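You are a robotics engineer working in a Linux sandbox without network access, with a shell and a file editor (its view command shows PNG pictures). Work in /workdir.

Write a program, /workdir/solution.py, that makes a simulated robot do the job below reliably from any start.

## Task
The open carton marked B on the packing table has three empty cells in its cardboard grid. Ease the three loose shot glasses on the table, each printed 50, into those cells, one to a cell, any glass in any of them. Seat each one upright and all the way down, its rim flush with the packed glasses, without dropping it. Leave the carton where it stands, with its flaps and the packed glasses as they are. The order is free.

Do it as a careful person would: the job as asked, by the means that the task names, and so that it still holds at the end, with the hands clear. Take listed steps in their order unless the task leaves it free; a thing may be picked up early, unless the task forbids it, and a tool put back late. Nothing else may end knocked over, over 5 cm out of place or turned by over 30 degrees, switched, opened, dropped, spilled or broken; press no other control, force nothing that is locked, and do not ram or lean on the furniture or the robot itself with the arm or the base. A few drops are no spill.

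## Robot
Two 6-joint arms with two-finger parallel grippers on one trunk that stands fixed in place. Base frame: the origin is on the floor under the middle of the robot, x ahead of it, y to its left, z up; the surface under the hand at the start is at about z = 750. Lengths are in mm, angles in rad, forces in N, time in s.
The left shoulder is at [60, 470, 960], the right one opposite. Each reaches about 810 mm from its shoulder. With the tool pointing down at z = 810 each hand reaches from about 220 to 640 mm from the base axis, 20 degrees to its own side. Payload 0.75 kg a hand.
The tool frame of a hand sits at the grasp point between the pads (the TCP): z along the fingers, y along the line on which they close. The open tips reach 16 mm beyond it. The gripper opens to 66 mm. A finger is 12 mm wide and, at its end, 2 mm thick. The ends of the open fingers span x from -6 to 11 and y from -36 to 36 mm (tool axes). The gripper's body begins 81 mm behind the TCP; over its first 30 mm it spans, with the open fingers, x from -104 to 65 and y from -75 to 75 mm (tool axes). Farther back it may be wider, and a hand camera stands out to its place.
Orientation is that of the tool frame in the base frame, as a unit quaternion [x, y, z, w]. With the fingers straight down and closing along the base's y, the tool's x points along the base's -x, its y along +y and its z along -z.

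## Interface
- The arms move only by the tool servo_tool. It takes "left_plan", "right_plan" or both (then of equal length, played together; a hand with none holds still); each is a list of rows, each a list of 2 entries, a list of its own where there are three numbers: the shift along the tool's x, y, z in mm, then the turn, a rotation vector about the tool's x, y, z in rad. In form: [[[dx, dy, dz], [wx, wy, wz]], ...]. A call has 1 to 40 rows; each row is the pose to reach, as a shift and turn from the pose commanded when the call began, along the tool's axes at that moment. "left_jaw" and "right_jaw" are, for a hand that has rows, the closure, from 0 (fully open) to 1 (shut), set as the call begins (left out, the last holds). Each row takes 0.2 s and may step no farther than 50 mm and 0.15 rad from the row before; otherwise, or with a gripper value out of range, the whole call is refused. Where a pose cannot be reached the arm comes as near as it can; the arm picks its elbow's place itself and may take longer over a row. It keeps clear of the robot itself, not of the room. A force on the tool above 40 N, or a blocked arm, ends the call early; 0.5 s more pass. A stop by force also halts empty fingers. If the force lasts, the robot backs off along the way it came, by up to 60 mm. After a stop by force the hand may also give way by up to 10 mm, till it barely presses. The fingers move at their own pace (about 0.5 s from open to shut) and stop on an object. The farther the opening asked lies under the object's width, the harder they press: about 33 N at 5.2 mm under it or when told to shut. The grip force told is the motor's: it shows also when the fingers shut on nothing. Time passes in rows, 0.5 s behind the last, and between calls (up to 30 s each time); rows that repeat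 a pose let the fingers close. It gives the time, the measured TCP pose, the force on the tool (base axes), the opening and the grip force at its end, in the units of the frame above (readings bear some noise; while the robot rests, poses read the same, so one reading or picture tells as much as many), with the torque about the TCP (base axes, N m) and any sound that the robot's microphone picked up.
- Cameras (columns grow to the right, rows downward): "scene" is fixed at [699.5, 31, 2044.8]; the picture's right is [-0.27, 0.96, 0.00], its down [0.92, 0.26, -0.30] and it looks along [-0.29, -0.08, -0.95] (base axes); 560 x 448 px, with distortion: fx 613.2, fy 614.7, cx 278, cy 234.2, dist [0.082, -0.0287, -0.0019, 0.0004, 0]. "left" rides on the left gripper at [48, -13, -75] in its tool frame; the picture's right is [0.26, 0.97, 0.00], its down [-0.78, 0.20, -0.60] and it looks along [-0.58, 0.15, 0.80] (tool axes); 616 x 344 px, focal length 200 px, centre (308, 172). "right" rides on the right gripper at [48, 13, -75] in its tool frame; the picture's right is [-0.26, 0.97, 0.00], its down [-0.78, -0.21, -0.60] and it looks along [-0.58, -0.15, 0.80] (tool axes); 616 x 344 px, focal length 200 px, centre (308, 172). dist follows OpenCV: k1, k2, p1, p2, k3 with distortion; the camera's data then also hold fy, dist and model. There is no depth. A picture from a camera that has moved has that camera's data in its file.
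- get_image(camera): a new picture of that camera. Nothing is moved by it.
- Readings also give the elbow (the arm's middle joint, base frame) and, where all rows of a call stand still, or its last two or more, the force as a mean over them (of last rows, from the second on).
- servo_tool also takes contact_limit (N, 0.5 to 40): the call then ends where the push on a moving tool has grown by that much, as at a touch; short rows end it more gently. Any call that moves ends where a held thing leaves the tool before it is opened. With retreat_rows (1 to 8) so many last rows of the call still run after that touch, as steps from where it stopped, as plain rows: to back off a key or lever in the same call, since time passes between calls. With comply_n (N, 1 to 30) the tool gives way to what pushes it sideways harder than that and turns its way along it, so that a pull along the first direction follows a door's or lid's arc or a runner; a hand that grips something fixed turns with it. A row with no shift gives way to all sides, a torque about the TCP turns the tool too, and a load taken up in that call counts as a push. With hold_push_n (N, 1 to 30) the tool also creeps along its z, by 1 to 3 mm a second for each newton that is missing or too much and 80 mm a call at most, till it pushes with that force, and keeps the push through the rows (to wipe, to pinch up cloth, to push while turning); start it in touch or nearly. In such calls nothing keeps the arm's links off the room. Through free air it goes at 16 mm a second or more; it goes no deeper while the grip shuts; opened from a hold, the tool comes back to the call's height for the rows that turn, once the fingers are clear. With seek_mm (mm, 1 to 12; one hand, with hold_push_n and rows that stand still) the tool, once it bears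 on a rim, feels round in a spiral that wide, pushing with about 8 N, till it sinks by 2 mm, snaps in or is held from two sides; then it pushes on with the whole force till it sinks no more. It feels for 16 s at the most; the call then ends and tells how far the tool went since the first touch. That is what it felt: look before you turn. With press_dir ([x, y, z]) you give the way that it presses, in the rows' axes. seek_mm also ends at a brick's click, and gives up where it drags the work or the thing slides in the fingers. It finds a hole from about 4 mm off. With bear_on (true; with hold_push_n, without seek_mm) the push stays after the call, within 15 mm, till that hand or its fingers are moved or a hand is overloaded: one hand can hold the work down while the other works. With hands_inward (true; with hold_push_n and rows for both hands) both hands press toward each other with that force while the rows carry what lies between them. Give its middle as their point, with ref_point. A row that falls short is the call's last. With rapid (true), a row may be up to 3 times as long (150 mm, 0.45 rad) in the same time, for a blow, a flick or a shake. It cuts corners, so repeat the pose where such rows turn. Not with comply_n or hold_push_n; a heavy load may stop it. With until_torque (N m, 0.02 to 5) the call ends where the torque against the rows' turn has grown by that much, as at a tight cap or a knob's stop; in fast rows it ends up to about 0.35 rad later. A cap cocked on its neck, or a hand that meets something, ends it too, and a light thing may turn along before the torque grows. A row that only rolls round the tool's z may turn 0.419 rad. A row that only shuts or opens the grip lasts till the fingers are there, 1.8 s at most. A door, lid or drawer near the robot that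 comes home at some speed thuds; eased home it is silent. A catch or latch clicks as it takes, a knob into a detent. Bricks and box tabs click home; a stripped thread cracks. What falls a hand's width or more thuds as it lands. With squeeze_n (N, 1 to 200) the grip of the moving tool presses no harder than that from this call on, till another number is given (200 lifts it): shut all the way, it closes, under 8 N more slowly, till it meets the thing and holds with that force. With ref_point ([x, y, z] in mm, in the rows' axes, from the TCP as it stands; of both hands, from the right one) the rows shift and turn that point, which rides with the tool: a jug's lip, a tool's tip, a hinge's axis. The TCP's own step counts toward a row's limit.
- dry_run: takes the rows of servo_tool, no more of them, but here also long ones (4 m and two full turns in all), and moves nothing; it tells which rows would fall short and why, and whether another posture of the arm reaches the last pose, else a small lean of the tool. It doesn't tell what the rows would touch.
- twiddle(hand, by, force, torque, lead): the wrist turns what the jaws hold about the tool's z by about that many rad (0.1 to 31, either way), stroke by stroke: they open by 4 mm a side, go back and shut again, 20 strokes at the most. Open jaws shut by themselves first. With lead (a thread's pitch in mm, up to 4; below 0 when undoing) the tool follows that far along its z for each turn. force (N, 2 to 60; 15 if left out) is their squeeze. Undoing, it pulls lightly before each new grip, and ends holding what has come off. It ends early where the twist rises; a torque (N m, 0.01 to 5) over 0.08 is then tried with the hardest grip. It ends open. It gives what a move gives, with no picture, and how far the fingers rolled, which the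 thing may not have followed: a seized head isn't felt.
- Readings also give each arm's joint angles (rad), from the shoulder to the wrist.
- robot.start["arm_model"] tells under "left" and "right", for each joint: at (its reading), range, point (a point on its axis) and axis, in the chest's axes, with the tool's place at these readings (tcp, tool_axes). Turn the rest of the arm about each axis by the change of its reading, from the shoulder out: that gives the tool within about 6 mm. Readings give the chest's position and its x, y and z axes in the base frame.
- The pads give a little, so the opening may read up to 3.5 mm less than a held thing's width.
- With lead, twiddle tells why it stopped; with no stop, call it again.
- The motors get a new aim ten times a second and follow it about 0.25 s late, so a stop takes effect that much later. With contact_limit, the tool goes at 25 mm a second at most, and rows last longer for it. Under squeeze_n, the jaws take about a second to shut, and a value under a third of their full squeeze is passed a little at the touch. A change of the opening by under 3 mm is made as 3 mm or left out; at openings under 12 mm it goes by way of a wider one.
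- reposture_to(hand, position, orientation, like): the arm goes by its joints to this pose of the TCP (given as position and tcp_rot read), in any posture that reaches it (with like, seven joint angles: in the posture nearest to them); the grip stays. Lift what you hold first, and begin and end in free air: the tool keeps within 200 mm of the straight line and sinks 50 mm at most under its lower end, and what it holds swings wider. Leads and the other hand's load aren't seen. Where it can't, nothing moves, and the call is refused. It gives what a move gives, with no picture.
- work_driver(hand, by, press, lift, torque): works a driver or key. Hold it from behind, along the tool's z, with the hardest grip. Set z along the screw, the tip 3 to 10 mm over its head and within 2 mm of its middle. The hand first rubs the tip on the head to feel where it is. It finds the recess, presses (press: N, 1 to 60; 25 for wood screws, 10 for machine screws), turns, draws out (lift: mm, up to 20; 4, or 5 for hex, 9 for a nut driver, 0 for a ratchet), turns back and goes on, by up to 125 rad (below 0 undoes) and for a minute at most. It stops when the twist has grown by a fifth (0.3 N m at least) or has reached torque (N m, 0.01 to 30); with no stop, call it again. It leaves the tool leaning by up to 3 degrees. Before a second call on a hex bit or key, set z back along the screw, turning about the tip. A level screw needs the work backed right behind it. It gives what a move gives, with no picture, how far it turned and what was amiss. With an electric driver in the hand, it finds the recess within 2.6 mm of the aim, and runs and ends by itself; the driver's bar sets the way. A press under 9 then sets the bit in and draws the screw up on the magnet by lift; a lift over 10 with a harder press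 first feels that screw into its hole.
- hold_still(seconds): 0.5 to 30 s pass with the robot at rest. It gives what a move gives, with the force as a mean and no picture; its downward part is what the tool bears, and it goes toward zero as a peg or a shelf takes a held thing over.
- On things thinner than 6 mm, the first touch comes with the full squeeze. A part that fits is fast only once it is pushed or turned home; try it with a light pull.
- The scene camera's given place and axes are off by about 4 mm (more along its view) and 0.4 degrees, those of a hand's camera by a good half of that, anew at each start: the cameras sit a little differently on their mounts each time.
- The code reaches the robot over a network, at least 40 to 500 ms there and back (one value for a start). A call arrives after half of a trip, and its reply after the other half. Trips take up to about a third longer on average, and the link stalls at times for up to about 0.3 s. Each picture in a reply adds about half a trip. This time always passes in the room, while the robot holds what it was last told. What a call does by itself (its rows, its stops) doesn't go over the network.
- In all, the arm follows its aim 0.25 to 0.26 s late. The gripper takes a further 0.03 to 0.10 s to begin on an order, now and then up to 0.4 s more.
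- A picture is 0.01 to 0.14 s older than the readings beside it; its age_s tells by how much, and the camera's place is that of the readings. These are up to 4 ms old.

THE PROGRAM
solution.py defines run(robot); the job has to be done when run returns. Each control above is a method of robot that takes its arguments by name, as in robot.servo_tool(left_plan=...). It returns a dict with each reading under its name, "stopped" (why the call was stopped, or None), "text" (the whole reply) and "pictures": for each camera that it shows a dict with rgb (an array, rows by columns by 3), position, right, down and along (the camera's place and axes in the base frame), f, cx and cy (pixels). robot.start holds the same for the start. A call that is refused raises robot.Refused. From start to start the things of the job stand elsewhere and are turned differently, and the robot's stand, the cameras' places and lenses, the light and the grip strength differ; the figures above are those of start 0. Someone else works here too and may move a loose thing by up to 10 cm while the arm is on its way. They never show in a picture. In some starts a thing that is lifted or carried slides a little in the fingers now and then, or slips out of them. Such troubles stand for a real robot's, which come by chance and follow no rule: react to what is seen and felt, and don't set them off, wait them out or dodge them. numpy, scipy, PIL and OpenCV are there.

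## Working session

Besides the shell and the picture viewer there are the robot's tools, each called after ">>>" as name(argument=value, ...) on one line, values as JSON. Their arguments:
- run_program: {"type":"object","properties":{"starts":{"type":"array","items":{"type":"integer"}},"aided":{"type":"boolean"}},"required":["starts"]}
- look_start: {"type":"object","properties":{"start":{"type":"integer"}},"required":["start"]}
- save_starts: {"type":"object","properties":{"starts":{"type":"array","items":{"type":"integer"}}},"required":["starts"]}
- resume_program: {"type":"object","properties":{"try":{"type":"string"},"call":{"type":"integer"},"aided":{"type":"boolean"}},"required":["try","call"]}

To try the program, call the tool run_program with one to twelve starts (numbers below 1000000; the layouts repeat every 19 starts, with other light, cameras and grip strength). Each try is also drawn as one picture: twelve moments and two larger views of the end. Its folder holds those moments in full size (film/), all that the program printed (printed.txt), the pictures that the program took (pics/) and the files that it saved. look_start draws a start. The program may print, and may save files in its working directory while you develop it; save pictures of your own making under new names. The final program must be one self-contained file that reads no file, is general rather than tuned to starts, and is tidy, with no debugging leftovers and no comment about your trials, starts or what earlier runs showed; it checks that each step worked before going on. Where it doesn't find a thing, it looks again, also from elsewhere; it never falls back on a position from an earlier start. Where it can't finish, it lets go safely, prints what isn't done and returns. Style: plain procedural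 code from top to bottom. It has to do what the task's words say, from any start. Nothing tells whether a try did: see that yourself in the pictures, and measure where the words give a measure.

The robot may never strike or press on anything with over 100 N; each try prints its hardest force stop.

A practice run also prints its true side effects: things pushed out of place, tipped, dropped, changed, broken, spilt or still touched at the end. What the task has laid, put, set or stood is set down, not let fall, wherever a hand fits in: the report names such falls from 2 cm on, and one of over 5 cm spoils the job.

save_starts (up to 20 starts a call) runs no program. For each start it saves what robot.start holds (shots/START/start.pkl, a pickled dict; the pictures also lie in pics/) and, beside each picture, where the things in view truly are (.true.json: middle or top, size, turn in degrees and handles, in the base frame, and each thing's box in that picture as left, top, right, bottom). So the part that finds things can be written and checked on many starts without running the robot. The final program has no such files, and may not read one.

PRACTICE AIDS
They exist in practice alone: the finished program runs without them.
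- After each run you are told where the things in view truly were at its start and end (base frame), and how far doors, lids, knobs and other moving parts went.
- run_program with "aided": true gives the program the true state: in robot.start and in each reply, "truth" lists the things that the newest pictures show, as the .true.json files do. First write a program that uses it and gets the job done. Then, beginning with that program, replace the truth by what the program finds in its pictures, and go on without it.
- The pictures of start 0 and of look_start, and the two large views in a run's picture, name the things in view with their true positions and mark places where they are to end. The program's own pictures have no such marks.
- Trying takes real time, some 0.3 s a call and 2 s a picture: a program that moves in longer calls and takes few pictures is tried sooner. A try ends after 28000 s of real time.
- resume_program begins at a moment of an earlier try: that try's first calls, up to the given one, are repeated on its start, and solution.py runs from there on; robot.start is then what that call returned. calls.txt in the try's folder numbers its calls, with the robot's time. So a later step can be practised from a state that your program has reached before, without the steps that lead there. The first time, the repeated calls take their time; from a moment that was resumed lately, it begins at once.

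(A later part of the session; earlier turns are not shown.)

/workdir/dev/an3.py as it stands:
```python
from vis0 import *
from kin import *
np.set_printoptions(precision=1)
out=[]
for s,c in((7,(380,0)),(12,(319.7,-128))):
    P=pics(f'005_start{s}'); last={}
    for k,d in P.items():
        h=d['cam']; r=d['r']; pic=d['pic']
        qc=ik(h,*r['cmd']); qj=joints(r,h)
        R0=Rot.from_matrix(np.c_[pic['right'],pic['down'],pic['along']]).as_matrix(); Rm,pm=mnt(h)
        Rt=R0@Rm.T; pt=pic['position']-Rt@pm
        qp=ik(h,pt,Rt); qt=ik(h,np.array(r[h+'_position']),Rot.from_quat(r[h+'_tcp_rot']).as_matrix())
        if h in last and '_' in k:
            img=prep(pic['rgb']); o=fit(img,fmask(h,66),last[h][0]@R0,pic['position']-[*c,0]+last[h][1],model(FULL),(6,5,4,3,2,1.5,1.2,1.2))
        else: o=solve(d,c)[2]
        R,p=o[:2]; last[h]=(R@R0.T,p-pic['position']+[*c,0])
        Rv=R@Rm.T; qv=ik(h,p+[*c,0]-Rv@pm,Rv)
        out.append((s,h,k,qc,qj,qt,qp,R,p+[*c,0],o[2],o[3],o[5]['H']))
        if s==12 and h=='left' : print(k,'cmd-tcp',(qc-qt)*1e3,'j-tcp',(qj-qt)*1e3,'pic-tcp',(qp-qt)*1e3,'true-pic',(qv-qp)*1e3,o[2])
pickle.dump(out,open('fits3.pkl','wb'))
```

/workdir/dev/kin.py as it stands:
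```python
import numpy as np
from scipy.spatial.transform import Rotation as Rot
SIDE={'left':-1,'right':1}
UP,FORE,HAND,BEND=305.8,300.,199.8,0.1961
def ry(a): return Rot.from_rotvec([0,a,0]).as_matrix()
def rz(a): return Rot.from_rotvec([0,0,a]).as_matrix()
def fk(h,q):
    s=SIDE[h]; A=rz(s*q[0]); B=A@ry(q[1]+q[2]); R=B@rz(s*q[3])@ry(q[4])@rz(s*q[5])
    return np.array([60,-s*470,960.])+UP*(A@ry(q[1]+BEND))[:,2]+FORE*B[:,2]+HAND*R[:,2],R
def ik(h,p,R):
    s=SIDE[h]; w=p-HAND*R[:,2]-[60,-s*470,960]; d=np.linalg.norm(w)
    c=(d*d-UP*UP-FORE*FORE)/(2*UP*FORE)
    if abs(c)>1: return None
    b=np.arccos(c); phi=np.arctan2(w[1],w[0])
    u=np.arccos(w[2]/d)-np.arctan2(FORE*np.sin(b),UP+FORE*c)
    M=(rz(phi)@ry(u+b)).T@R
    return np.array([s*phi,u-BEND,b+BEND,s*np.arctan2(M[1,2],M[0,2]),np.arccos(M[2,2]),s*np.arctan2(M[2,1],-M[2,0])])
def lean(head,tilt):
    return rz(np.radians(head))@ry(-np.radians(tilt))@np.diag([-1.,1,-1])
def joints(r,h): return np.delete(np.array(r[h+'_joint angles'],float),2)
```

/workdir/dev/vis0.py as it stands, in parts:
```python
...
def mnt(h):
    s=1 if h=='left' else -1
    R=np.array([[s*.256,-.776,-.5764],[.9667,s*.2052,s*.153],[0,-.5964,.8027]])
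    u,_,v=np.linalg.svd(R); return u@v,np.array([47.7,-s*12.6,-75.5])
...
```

```bash
cd /workdir/dev; cat > util.py <<'EOF'
import cv2,pickle,numpy as np
np.set_printoptions(suppress=True,precision=2,linewidth=200)
def pics(run):
    L=pickle.load(open(f'/workdir/runs/{run}/log.pkl','rb')); out={}
    for i,(t,d) in enumerate(L):
        if t.startswith('pic_'):
            if 'cmd' in L[i-1][1]: d['r']=L[i-1][1]
            out[t[4:]]=d
    return out
def grid(ims,n,path='/workdir/tmp/h.png'):
    ims=list(ims)
    while len(ims)%n: ims.append(np.zeros_like(ims[0]))
    cv2.imwrite(path,np.vstack([np.hstack(ims[i:i+n]) for i in range(0,len(ims),n)]))
EOF
python3 an3.py | tr -s ' ' | sed 's/\[ /[/g'
```

```text
left0 cmd-tcp [-0.7 22. -28. 11.7 6.2 -9.5] j-tcp [0.2 1.1 -0.5 1.5 1. -2.2] pic-tcp [0.4 5.4 -7.6 0.7 1.3 -0.9] true-pic [1.6 -20.8 36.3 29.6 -49.7 -49.1] 308
left1_0 cmd-tcp [-2.3 15.9 -17.4 11.8 1.8 -8.6] j-tcp [-0.4 1.1 -0.9 1.6 -0.4 -1.3] pic-tcp [0.1 1.4 -1.7 0.3 -1. -0. ] true-pic [2.9 -18.9 32.5 28.1 -46. -47.1] 323
left2_0 cmd-tcp [-4.4 14.7 -14.6 7.9 3.5 -8.3] j-tcp [0.4 0.8 0.8 0.7 -0.7 -1. ] pic-tcp [-0.2 0.7 0.3 0.1 -2.7 0.4] true-pic [2.5 -19.5 33.4 29.4 -46.9 -48.8] 310
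left3_0 cmd-tcp [-3.2 11.5 -8.5 7.9 4.2 -3.2] j-tcp [-0.3 -0.4 -0. 2.7 2. -1.9] pic-tcp [-0.5 1. -1.4 1.5 0. -1.7] true-pic [2. -22.6 38.9 29.8 -50.6 -49.1] 307
left4_0 cmd-tcp [-4.5 6.8 2.2 -0. -6.7 4.5] j-tcp [-0.6 -0.1 -0.4 -0.2 0.1 0.8] pic-tcp [0. 0.5 0.3 -1.4 -1.7 0.7] true-pic [2.2 -23.3 40.8 28.9 -52.2 -47.5] 301
left5_0 cmd-tcp [2.2 7.6 0.6 1.9 -6.8 2.8] j-tcp [0. 0.7 -1.9 -0.3 -0. -0.9] pic-tcp [0.2 1.3 -0.9 -0.1 -1.8 -0. ] true-pic [1.9 -21.4 36.9 29.6 -49.4 -48.8] 293
left6_0 cmd-tcp [1.6 6.2 2.8 4.3 -6.8 -3.3] j-tcp [1.5 -0.6 2.2 -2.9 -0. 2. ] pic-tcp [0.7 -0.7 1.9 -3.3 -1.7 2.9] true-pic [1.8 -22. 39.4 29.8 -52.4 -48.7] 299
left7_1 cmd-tcp [0.4 20.4 -11.4 4.5 5.6 -0.5] j-tcp [0.3 0.6 -2. 1.3 1.4 -0.2] pic-tcp [-0.1 2.8 -1.2 -0.1 1.9 0.5] true-pic [2.4 -20.3 35.4 28.8 -49.1 -47.8] 315
left8_1 cmd-tcp [0.3 4.2 -7.1 5.6 -4.3 -2.9] j-tcp [0.2 -0.7 1.3 2.4 -1.5 -2.6] pic-tcp [-0.1 -1. 2.3 1. -2.6 -2. ] true-pic [2.3 -19.1 33.3 29.3 -47.1 -48.3] 317
left9_1 cmd-tcp [0.4 -7.2 -6.3 5.3 3.4 -4.9] j-tcp [0.3 -0.1 0.2 2. 1.2 -1.5] pic-tcp [-0.3 0.8 1.9 0.7 -2.1 0.1] true-pic [2.5 -20. 34.7 29.2 -47.4 -47.9] 315
left10_1 cmd-tcp [0.6 -30.7 1.6 5.9 -8.4 -4.5] j-tcp [0.5 0.4 -1. 2.7 1.4 -3.2] pic-tcp [-0. 0.4 -1.5 0.8 1.1 -1.3] true-pic [2.8 -19.3 33.7 28.7 -47.3 -48.1] 305
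left11_1 cmd-tcp [1. -17.7 -2.4 3.1 2.8 -2.5] j-tcp [0.9 0.4 -0.9 -0.1 0.6 -1.2] pic-tcp [0.4 1.2 -0.8 -1.5 -1. 0.4] true-pic [2.8 -20.1 34.8 28.3 -47.4 -47.7] 305
left12_1 cmd-tcp [0.8 -6. -4.1 2.9 1.9 -2.7] j-tcp [0.6 0.2 0.3 -0.3 -0.3 -1.4] pic-tcp [-0.1 0.5 1.1 -0.9 -2.2 -1. ] true-pic [2.9 -19.8 34.1 27.8 -47.1 -46.8] 305
left13_2 cmd-tcp [0.6 -4.6 11. 5.3 -4.3 -2.8] j-tcp [0.5 1.6 -1.6 0.1 2.5 -1.5] pic-tcp [0. 0.7 -0.9 -0.4 -0. -0.3] true-pic [2.5 -18.4 32.6 29.1 -46.9 -48.3] 312
left14_2 cmd-tcp [0.4 -6.1 5.3 5.9 -11.2 -4.1] j-tcp [0.3 0.1 -0.3 0.7 0.6 -2.8] pic-tcp [0.1 0.7 -1.2 0.2 -0.1 -1.6] true-pic [2.7 -20.2 35.8 28. -48.4 -47.2] 322
left15_2 cmd-tcp [0.7 -5.4 -0.9 0.1 -8.3 4.6] j-tcp [0.6 0.7 -1.5 -2.1 1.5 -1. ] pic-tcp [0.6 1.1 -1. -1.9 0.2 1.3] true-pic [2.6 -19. 33. 28.6 -46.5 -47.9] 313
left16_2 cmd-tcp [0.4 -5.8 8.3 -3.1 -7.9 6.7] j-tcp [0.2 1.4 -5.3 1.6 5.9 -1.9] pic-tcp [-0.1 2.9 -6.3 1.1 4.5 -2. ] true-pic [1.9 -23.6 41.3 29.7 -51.8 -48.5] 296
left17_2 cmd-tcp [0.8 -5. 10.6 -2.9 -6. 9.4] j-tcp [0.7 2.1 -4. 0.9 2.8 0.7] pic-tcp [0.2 2.7 -2. -0.1 1.2 0.6] true-pic [1.8 -21.1 35.4 30.5 -47.7 -49.4] 296
left18_2 cmd-tcp [0.2 -6.5 2.7 3.5 0.8 2.9] j-tcp [0.1 -0.4 0.1 3.3 0.6 -3.8] pic-tcp [-0.7 -0.2 1.7 1.6 -2.1 -2.2] true-pic [2.7 -20.3 34.9 28.2 -47.9 -47.5] 309
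left19_3 cmd-tcp [0.7 -5.3 -0.7 11.8 -3.1 -0.9] j-tcp [0.6 1.8 -3.2 0.6 3.7 -0.5] pic-tcp [-0.2 1.9 -3.8 1.6 1.7 -0.2] true-pic [2.3 -20.4 35.8 29.4 -49.4 -48.9] 321
left20_3 cmd-tcp [0.6 -6.9 3.3 -4.6 -5.7 0.9] j-tcp [0.5 -0.7 0.8 2.1 -0.9 -0.8] pic-tcp [0.1 0.7 -1. 0. -0.8 -1.3] true-pic [2. -21. 37.5 29.2 -50.6 -48.4] 310
left21_3 cmd-tcp [1.4 -5.4 0.4 -5. -2.9 4.9] j-tcp [1.2 0.7 -2.1 -1.2 1.9 -0.8] pic-tcp [0.6 2.1 -1.9 -5.7 -0.3 2.1] true-pic [2.2 -22.1 38.4 28.6 -50.2 -47.8] 308
left22_3 cmd-tcp [0.8 -5.4 -0.2 1.6 -2. -1.8] j-tcp [0.7 0.7 -0.7 2.4 0.8 -1.5] pic-tcp [-0.1 1.4 -1.1 -2.1 -0.8 -1. ] true-pic [2.4 -21.3 37.2 28.3 -48.7 -47.1] 287
left23_3 cmd-tcp [0.3 -6.5 -1.7 5. -2.1 0.5] j-tcp [0.2 -0.4 0.8 1.8 -0.3 -3.2] pic-tcp [-0.7 -0.3 0.9 6.3 -1.5 -3.4] true-pic [2.6 -21. 37. 27.9 -49.7 -47.1] 297
left24_3 cmd-tcp [0.5 -5.5 -2.2 8.3 -4.4 -4. ] j-tcp [0.4 0.7 -0.7 3.1 2.4 -2.7] pic-tcp [-0.2 1.4 -1.5 5.6 -4.8 -3.1] true-pic [2.8 -20.2 34.7 27.4 -47.2 -47. ] 302
left25_4 cmd-tcp [1.2 -5.4 -2. 1.8 -0.5 -0.1] j-tcp [1.1 0.7 -0.5 -0.4 2.3 1.2] pic-tcp [0.5 1.2 -1.6 -0.6 2.4 0.9] true-pic [2.1 -19.2 33.8 30.4 -47.8 -48.3] 325
left26_4 cmd-tcp [1.1 -6.4 4.3 -0.7 -17.3 1. ] j-tcp [1. -0.3 -1.3 1.1 2.5 -2.7] pic-tcp [0.4 0.2 -1. -0.2 -0.1 -0.9] true-pic [2.3 -19.8 33.8 30.1 -46.8 -49.3] 331
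left27_4 cmd-tcp [0.6 -5.9 5.9 0.5 -16.1 4.6] j-tcp [0.4 0.3 0.4 2.3 -0.3 -2.1] pic-tcp [-0.1 0.6 -0.5 -0.5 -1.9 -1.5] true-pic [2.7 -19.3 33.9 27.6 -47. -46.9] 308
left28_4 cmd-tcp [1.4 -5.6 5.7 -1.1 -10.4 7.9] j-tcp [1.3 0.5 0.2 -1.3 0.4 1.2] pic-tcp [0.5 1.2 -1.3 -2.3 -2.1 1.8] true-pic [2.1 -20.8 35.4 29.4 -47.3 -48.8] 276
left29_4 cmd-tcp [0.7 -5.3 5.7 1.5 -4.6 5. ] j-tcp [0.6 0.8 -1.9 1.3 0.2 -1.7] pic-tcp [0.1 1.7 -2.2 1.6 0.9 -1. ] true-pic [1.3 -22.2 39. 30.1 -51.2 -49.6] 284
left30_4 cmd-tcp [0.8 -5.4 5.2 3.5 -4.1 4.9] j-tcp [0.7 0.7 -2.3 1.3 0.7 -1.8] pic-tcp [-0.2 2.6 -4.6 1.6 3.5 -2. ] true-pic [2.4 -22.2 39.2 28.6 -50.6 -47.2] 305
left31_5 cmd-tcp [0.9 -6.6 8.6 0.3 -10.6 9.1] j-tcp [0.7 -0.5 1.1 0.1 -1.8 -2.6] pic-tcp [-0.2 -0.3 2. 0.1 -3.4 0.7] true-pic [2.3 -19.6 34.1 28.5 -48.1 -48.1] 309
left32_5 cmd-tcp [1.5 -5.4 5.6 -0.6 -5.6 7.9] j-tcp [1.3 0.7 -2. -0.8 3.2 2.3] pic-tcp [0.1 0.8 1.3 -3. -0.6 3.3] true-pic [2.6 -19.8 35. 28.3 -48.3 -47.5] 310
left33_5 cmd-tcp [0.9 -6.2 4.4 4. -6.6 -0.5] j-tcp [0.7 -0. -0.1 1.8 0.2 -4.2] pic-tcp [-0. 0.1 0.6 0.8 -1.7 -3.2] true-pic [2.3 -19.9 34.7 28.6 -48.1 -47.9] 303
left34_5 cmd-tcp [1.3 -6.2 4.9 1.1 -7. 0.1] j-tcp [1.2 -0. 0.3 -1.1 -0.2 -1.6] pic-tcp [0.4 0.3 0.8 -0.9 -2. -1.1] true-pic [1.9 -20. 34.5 30. -47.6 -49.7] 298
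left35_5 cmd-tcp [1. -6.1 4.6 4.9 -7.1 5.6] j-tcp [0.8 0. 0. 1.7 -0.3 -1.1] pic-tcp [-0.3 1.5 -1.9 1.3 -1.2 -0.5] true-pic [2.3 -21.9 38.7 28.5 -50.4 -47.5] 297
left36_5 cmd-tcp [1.7 -6. 4.8 -2. -9.4 12. ] j-tcp [1.5 0.1 -0.8 -2.2 0.4 1.3] pic-tcp [0.7 1.5 -1.4 -2.3 -0.1 2.8] true-pic [2.5 -21. 36.6 28.3 -49.1 -47.6] 309
left37 cmd-tcp [-5.6 -34.9 4.5 13.1 -4. -14.1] j-tcp [-1.2 0.2 -2.2 2.8 1.6 -0.8] pic-tcp [-1.1 -1.1 3.2 3.9 -2.1 -2.8] true-pic [3.5 -23.3 40.2 24.4 -51.7 -43.3] 243
left38 cmd-tcp [-2.5 -29.3 8.3 3.8 -0.8 -5.5] j-tcp [-0.3 -0.5 1.4 1.8 -1.4 -1.5] pic-tcp [-0.2 -2.4 5.2 4.1 -3.6 -5.4] true-pic [0.3 -23.5 35.6 37.5 -50.9 -58.1] 432
left39 cmd-tcp [-5.3 11.2 -8.3 -1.5 -3.8 3.1] j-tcp [-0.9 -0.4 0.5 0.9 -1.3 -2.2] pic-tcp [-0.3 1. 0.2 -0.5 -2.7 -0.8] true-pic [2.5 -23.5 38.8 27.6 -53.6 -47.9] 316
left40 cmd-tcp [2.4 7.7 1.4 4.1 0.4 -6.7] j-tcp [-0.5 -0.1 0.7 0.4 0.9 -2.6] pic-tcp [-0.4 -0.9 1.4 1.9 -1.2 -5.6] true-pic [0.3 -23.7 38.7 39.1 -54.1 -57.9] 350
left41 cmd-tcp [-2.1 -34.2 16.1 2.3 -7.7 -3.5] j-tcp [1. 0.8 -0.3 -1.4 0.6 -0.2] pic-tcp [-0.6 -2.4 3.9 1.7 -3.1 -2.2] true-pic [1.8 -24.4 37.3 33.8 -53.7 -52.1] 255
left42 cmd-tcp [2.7 11.1 -9. -4. -5.8 11.3] j-tcp [-0.1 1.3 -2.1 -1.2 1.8 -0.1] pic-tcp [1.5 4.7 -6.9 -2.7 0.9 2.6] true-pic [0.9 -21.9 36.4 31.8 -51.7 -52.7] 349
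left43 cmd-tcp [-2.7 -31.3 11.1 -5.6 5.4 -6.9] j-tcp [-0.4 1. -2.7 0.3 2.8 -2.5] pic-tcp [-1. -1.4 2. 0.8 2.7 -3.4] true-pic [2.4 -21.6 30.4 34.6 -45. -50.9] 268
left44 cmd-tcp [4.6 -34.6 3.2 -5.4 -2.7 9.3] j-tcp [0.1 1.2 -3.2 -0.4 3.2 -1.6] pic-tcp [1.2 1. -1.9 0.6 0.7 0.7] true-pic [-0.1 -27.2 43. 38.8 -57.6 -59.2] 281
```

```bash
cd /workdir/dev; cat > an3b.py <<'EOF'
from vis0 import *
from kin import *
np.set_printoptions(precision=1)
out=pickle.load(open('fits3.pkl','rb'))
import matplotlib; matplotlib.use('Agg'); import matplotlib.pyplot as plt
fig,ax=plt.subplots(4,6,figsize=(18,9))
for a,(s,h) in zip(ax,[(7,'right'),(7,'left'),(12,'right'),(12,'left')]):
    D=[o for o in out if o[0]==s and o[1]==h]
    qc=np.array([o[3] for o in D])*1e3; qp=np.array([o[6] for o in D])*1e3
    print(s,h,'lo',(qc-qp).min(0),'hi',(qc-qp).max(0),'q',qc[0]/1e3)
    for j in range(6):
        a[j].plot(np.diff(qp[:,j]).clip(-60,60),(qc-qp)[1:,j],'.'); a[j].grid()
    # joint offsets fit
    Rm,pm=mnt(h)
    G=[o for o in D if o[9]>150]
    def res(x,full=False):
        r=[]
        for o in G:
            p,R=fk(h,o[6]+x[:6]); pc=p+R@(pm+x[6:9]); Rc=R@Rm
            e=np.r_[o[8]-pc-x[9:12],Rot.from_matrix(o[7]@Rc.T).as_rotvec()]
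            if full: r.append(np.r_[e[:3]+np.cross(e[3:],o[7][:,2]*130),e[3:]*57.3])
            else: r.append(np.r_[(e[:3]+np.cross(e[3:],o[7][:,2]*130))/.5,e[3:]/.003])
        return np.array(r) if full else np.r_[np.concatenate(r),x[:6]/.04,x[6:9]/2,x[9:]/3]
    f=least_squares(res,np.zeros(12),loss='soft_l1'); e=res(f.x,True)
    print('  dq',f.x[:6]*1e3,'cam',f.x[6:9],'base',f.x[9:]); np.set_printoptions(precision=2); print('  rms near',e[:-8].std(0),'far',np.sqrt((e[-8:]**2).mean(0)));np.set_printoptions(precision=1)
plt.tight_layout(); plt.savefig('../tmp/h.png',dpi=75)
EOF
python3 an3b.py
```

```text
Traceback (most recent call last):
  File "/workdir/dev/an3b.py", line 5, in <module>
    import matplotlib; matplotlib.use('Agg'); import matplotlib.pyplot as plt
    ^^^^^^^^^^^^^^^^^
ModuleNotFoundError: No module named 'matplotlib'
```

View /workdir/tmp/h.png

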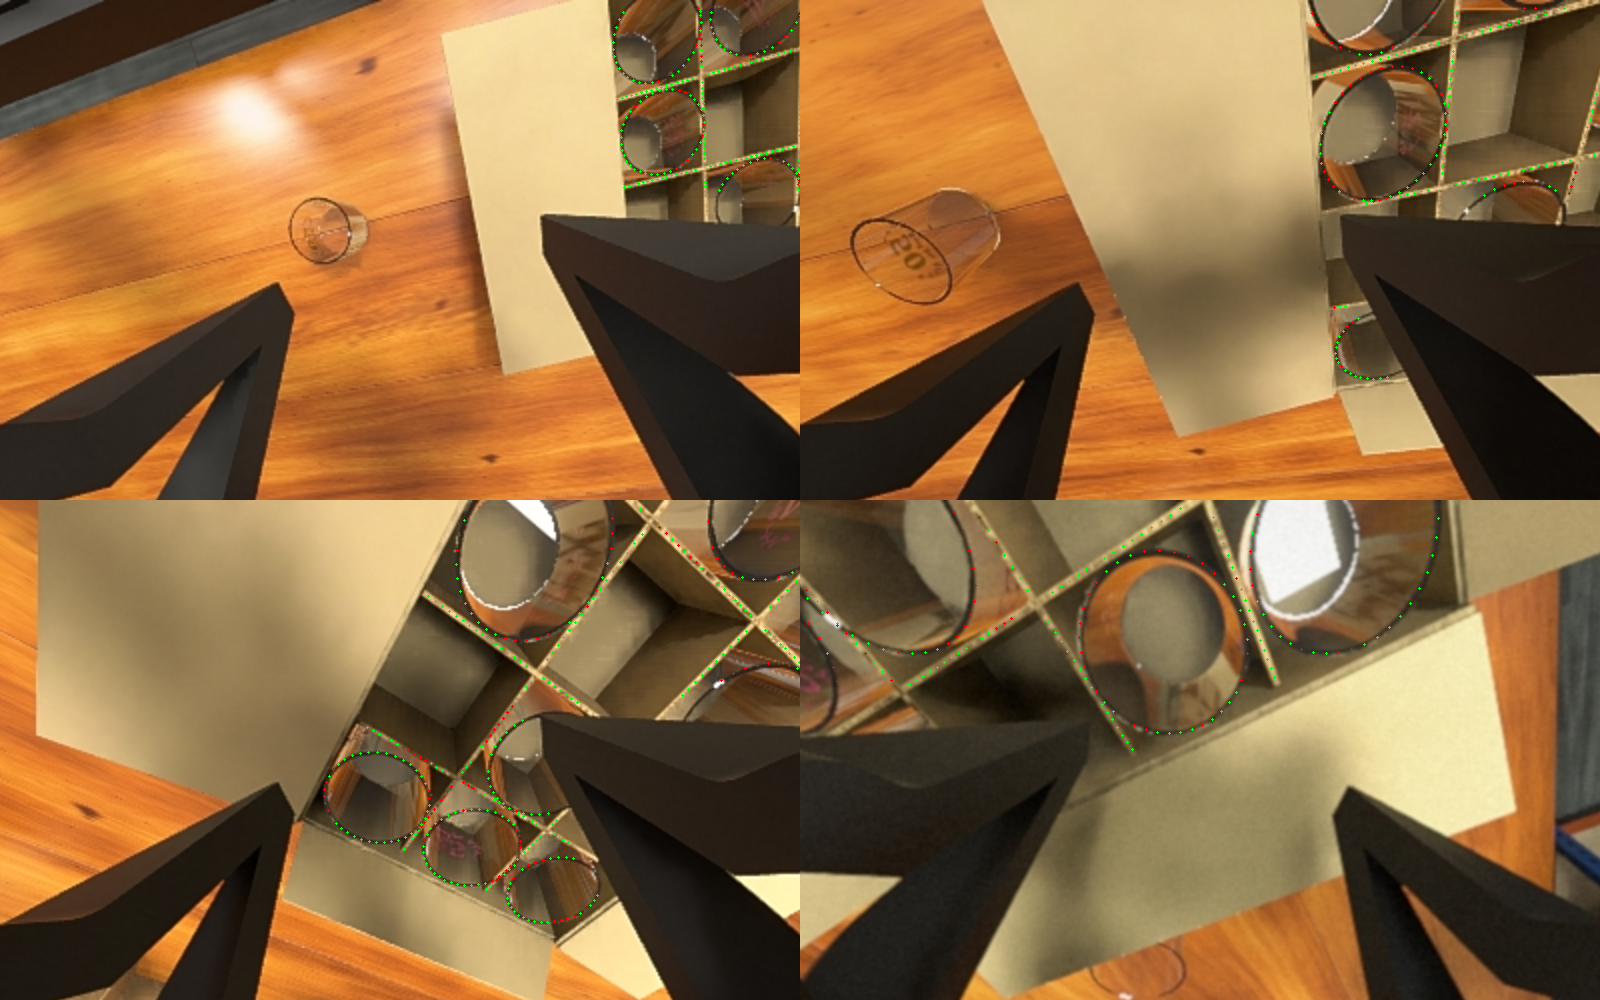

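```bash
cd /workdir/dev; python3 - <<'EOF'
s=open('an3b.py').read()
s=s.replace("import matplotlib; matplotlib.use('Agg'); import matplotlib.pyplot as plt\nfig,ax=plt.subplots(4,6,figsize=(18,9))\n","ax=range(4)\n")
s=s.replace("        a[j].plot(np.diff(qp[:,j]).clip(-60,60),(qc-qp)[1:,j],'.'); a[j].grid()",
"        m=np.diff(qp[:,j]); e=(qc-qp)[1:,j]; print('   j',j,'fwd',e[m>8].round().astype(int),'back',e[m<-8].round().astype(int))")
s=s.replace("plt.tight_layout(); plt.savefig('../tmp/h.png',dpi=75)","")
open('an3b.py','w').write(s)
EOF
python3 an3b.py | tr -s ' '
```

```text
7 right lo [ -3. -36.1 -6.2 -5.5 -15.6 -6.6] hi [ 6. 9.7 15.8 8.9 2.7 10.4] q [ 1. 0.7 1.1 -0. 1.3 0.2]
 j 0 fwd [3 2 6 4] back [-1 -2 -1 0 -2 -3 0]
 j 1 fwd [ 4 10 8] back [-36 -31 -32 -28 -27 -24 -25]
 j 2 fwd [ 5 8 13 16 11 9] back [ 3 0 -2 5 0 -3]
 j 3 fwd [8 1 9 0 0 0] back [ 0 -2 -5 -4 -2 -3 0]
 j 4 fwd [-3 -7 0 -8 0 -5 3] back [-16 -15 -11 -12 -15 -10 -11 -5]
 j 5 fwd [ 5 4 6 10 5 8] back [-1 0 -1 -1 -3 1 -7]
 dq [ 4.6 0.4 -0.1 -17.4 2.1 11.2] cam [-2.1 -0.6 0.5] base [ 0.7 1.2 -1.8]
 rms near [0.15 0.17 0.14 0.07 0.04 0.03] far [0.34 0.65 0.62 0.39 0.17 0.09]
7 left lo [ -3.3 -38.6 -10.2 -7.9 -15. -5.9] hi [ 5.3 12.4 13.7 8.3 4. 12.9] q [ 1. 0.7 1.1 -0. 1.3 0.2]
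 j 0 fwd [3 1 3 5 3 0 4] back [-2 0 0 1 -2 1]
 j 1 fwd [ 6 9 4 12] back [-32 -25 -22 -19 -27]
 j 2 fwd [13 8 11 10 4 6 8] back [ 0 -6 -6 5 -10]
 j 3 fwd [ 3 1 8 -7 5 1 -2] back [-8 -3 -5 -7 -1]
 j 4 fwd [-1 -8 -2 -8 3] back [ -4 -11 -15 -5 2 -6 4 -4]
 j 5 fwd [ 3 3 8 1 13] back [-4 0 0 2 3 1 -6 -2]
 dq [-20.4 -10.9 -6.8 69.4 32.2 -29.2] cam [ 2.5 -1.8 -2.1] base [ 5.2 3.5 -3.5]
 rms near [0.11 0.14 0.14 0.05 0.04 0.02] far [0.78 0.92 0.75 0.29 0.12 0.15]
12 right lo [ -8.4 -26.2 -15.1 1.6 -12. -18.8] hi [ 4.6 22.2 9.3 20.7 5.1 2. ] q [1. 0.3 1.7 0. 1.1 0.2]
 j 0 fwd [-1 0 2 -5 5 -1] back [-7 -8 2 -5 -1]
 j 1 fwd [11 22 10 16 10] back [-26 -17 -16 -5 -24]
 j 2 fwd [ 6 9 9 6 -5] back [ -7 -7 -15 -12 -11 -1]
 j 3 fwd [15 19 21 14 9 10] back [15 13 14 6 14 2 5]
 j 4 fwd [5 2 1 0 4 4 3] back [ -3 -7 -10 -7 -1 4 -12]
 j 5 fwd [ -4 -3 -9 2 -10 1 -10 -2] back [-11 -19 -18 -7 -11 -6]
 dq [ -4.4 -10.3 0.6 16.6 -0.3 -17.1] cam [ 3. 4.8 -4.4] base [ 2.2 -0.4 -3.3]
 rms near [0.15 0.12 0.12 0.06 0.05 0.03] far [ 0.91 45.65 36.9 14.5 0.35 0.98]
12 left lo [ -5. -35.6 -20.4 -6.4 -17.2 -11.3] hi [ 3.4 17.6 14.5 11.5 6.2 9.2] q [ 1.3 0.8 1. -0.3 0.9 0.6]
 j 0 fwd [-2 1 3 1 3] back [-4 -3 -4 -5 -2 -5 -2 -2]
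 j 1 fwd [18 10 9 6] back [-34 -27 -32 -30 -36]
 j 2 fwd [-10 13 1 1 3 12 9] back [ 2 3 15 -9 0 -2 5]
 j 3 fwd [10 -1 3 9 0 2 1 -6] back [-5 1 4 -1 -1 -6]
 j 4 fwd [ -5 -10 -4 -3 -6 -8 3 2 3 -3] back [ 4 4 3 -17 -14 -8 -2 -1 -5 -7]
 j 5 fwd [-6 8 6 9 4 9 9] back [ 5 3 1 -11 0 -1 -1 -4]
 dq [ -9.6 -4. 8.7 38.8 -42.1 -66.9] cam [ 0.5 -0.5 -1.4] base [-6.1 1. 0.2]
 rms near [0.12 0.16 0.13 0.04 0.03 0.03] far [0.18 0.32 0.38 0.12 0.11 0.1 ]
```

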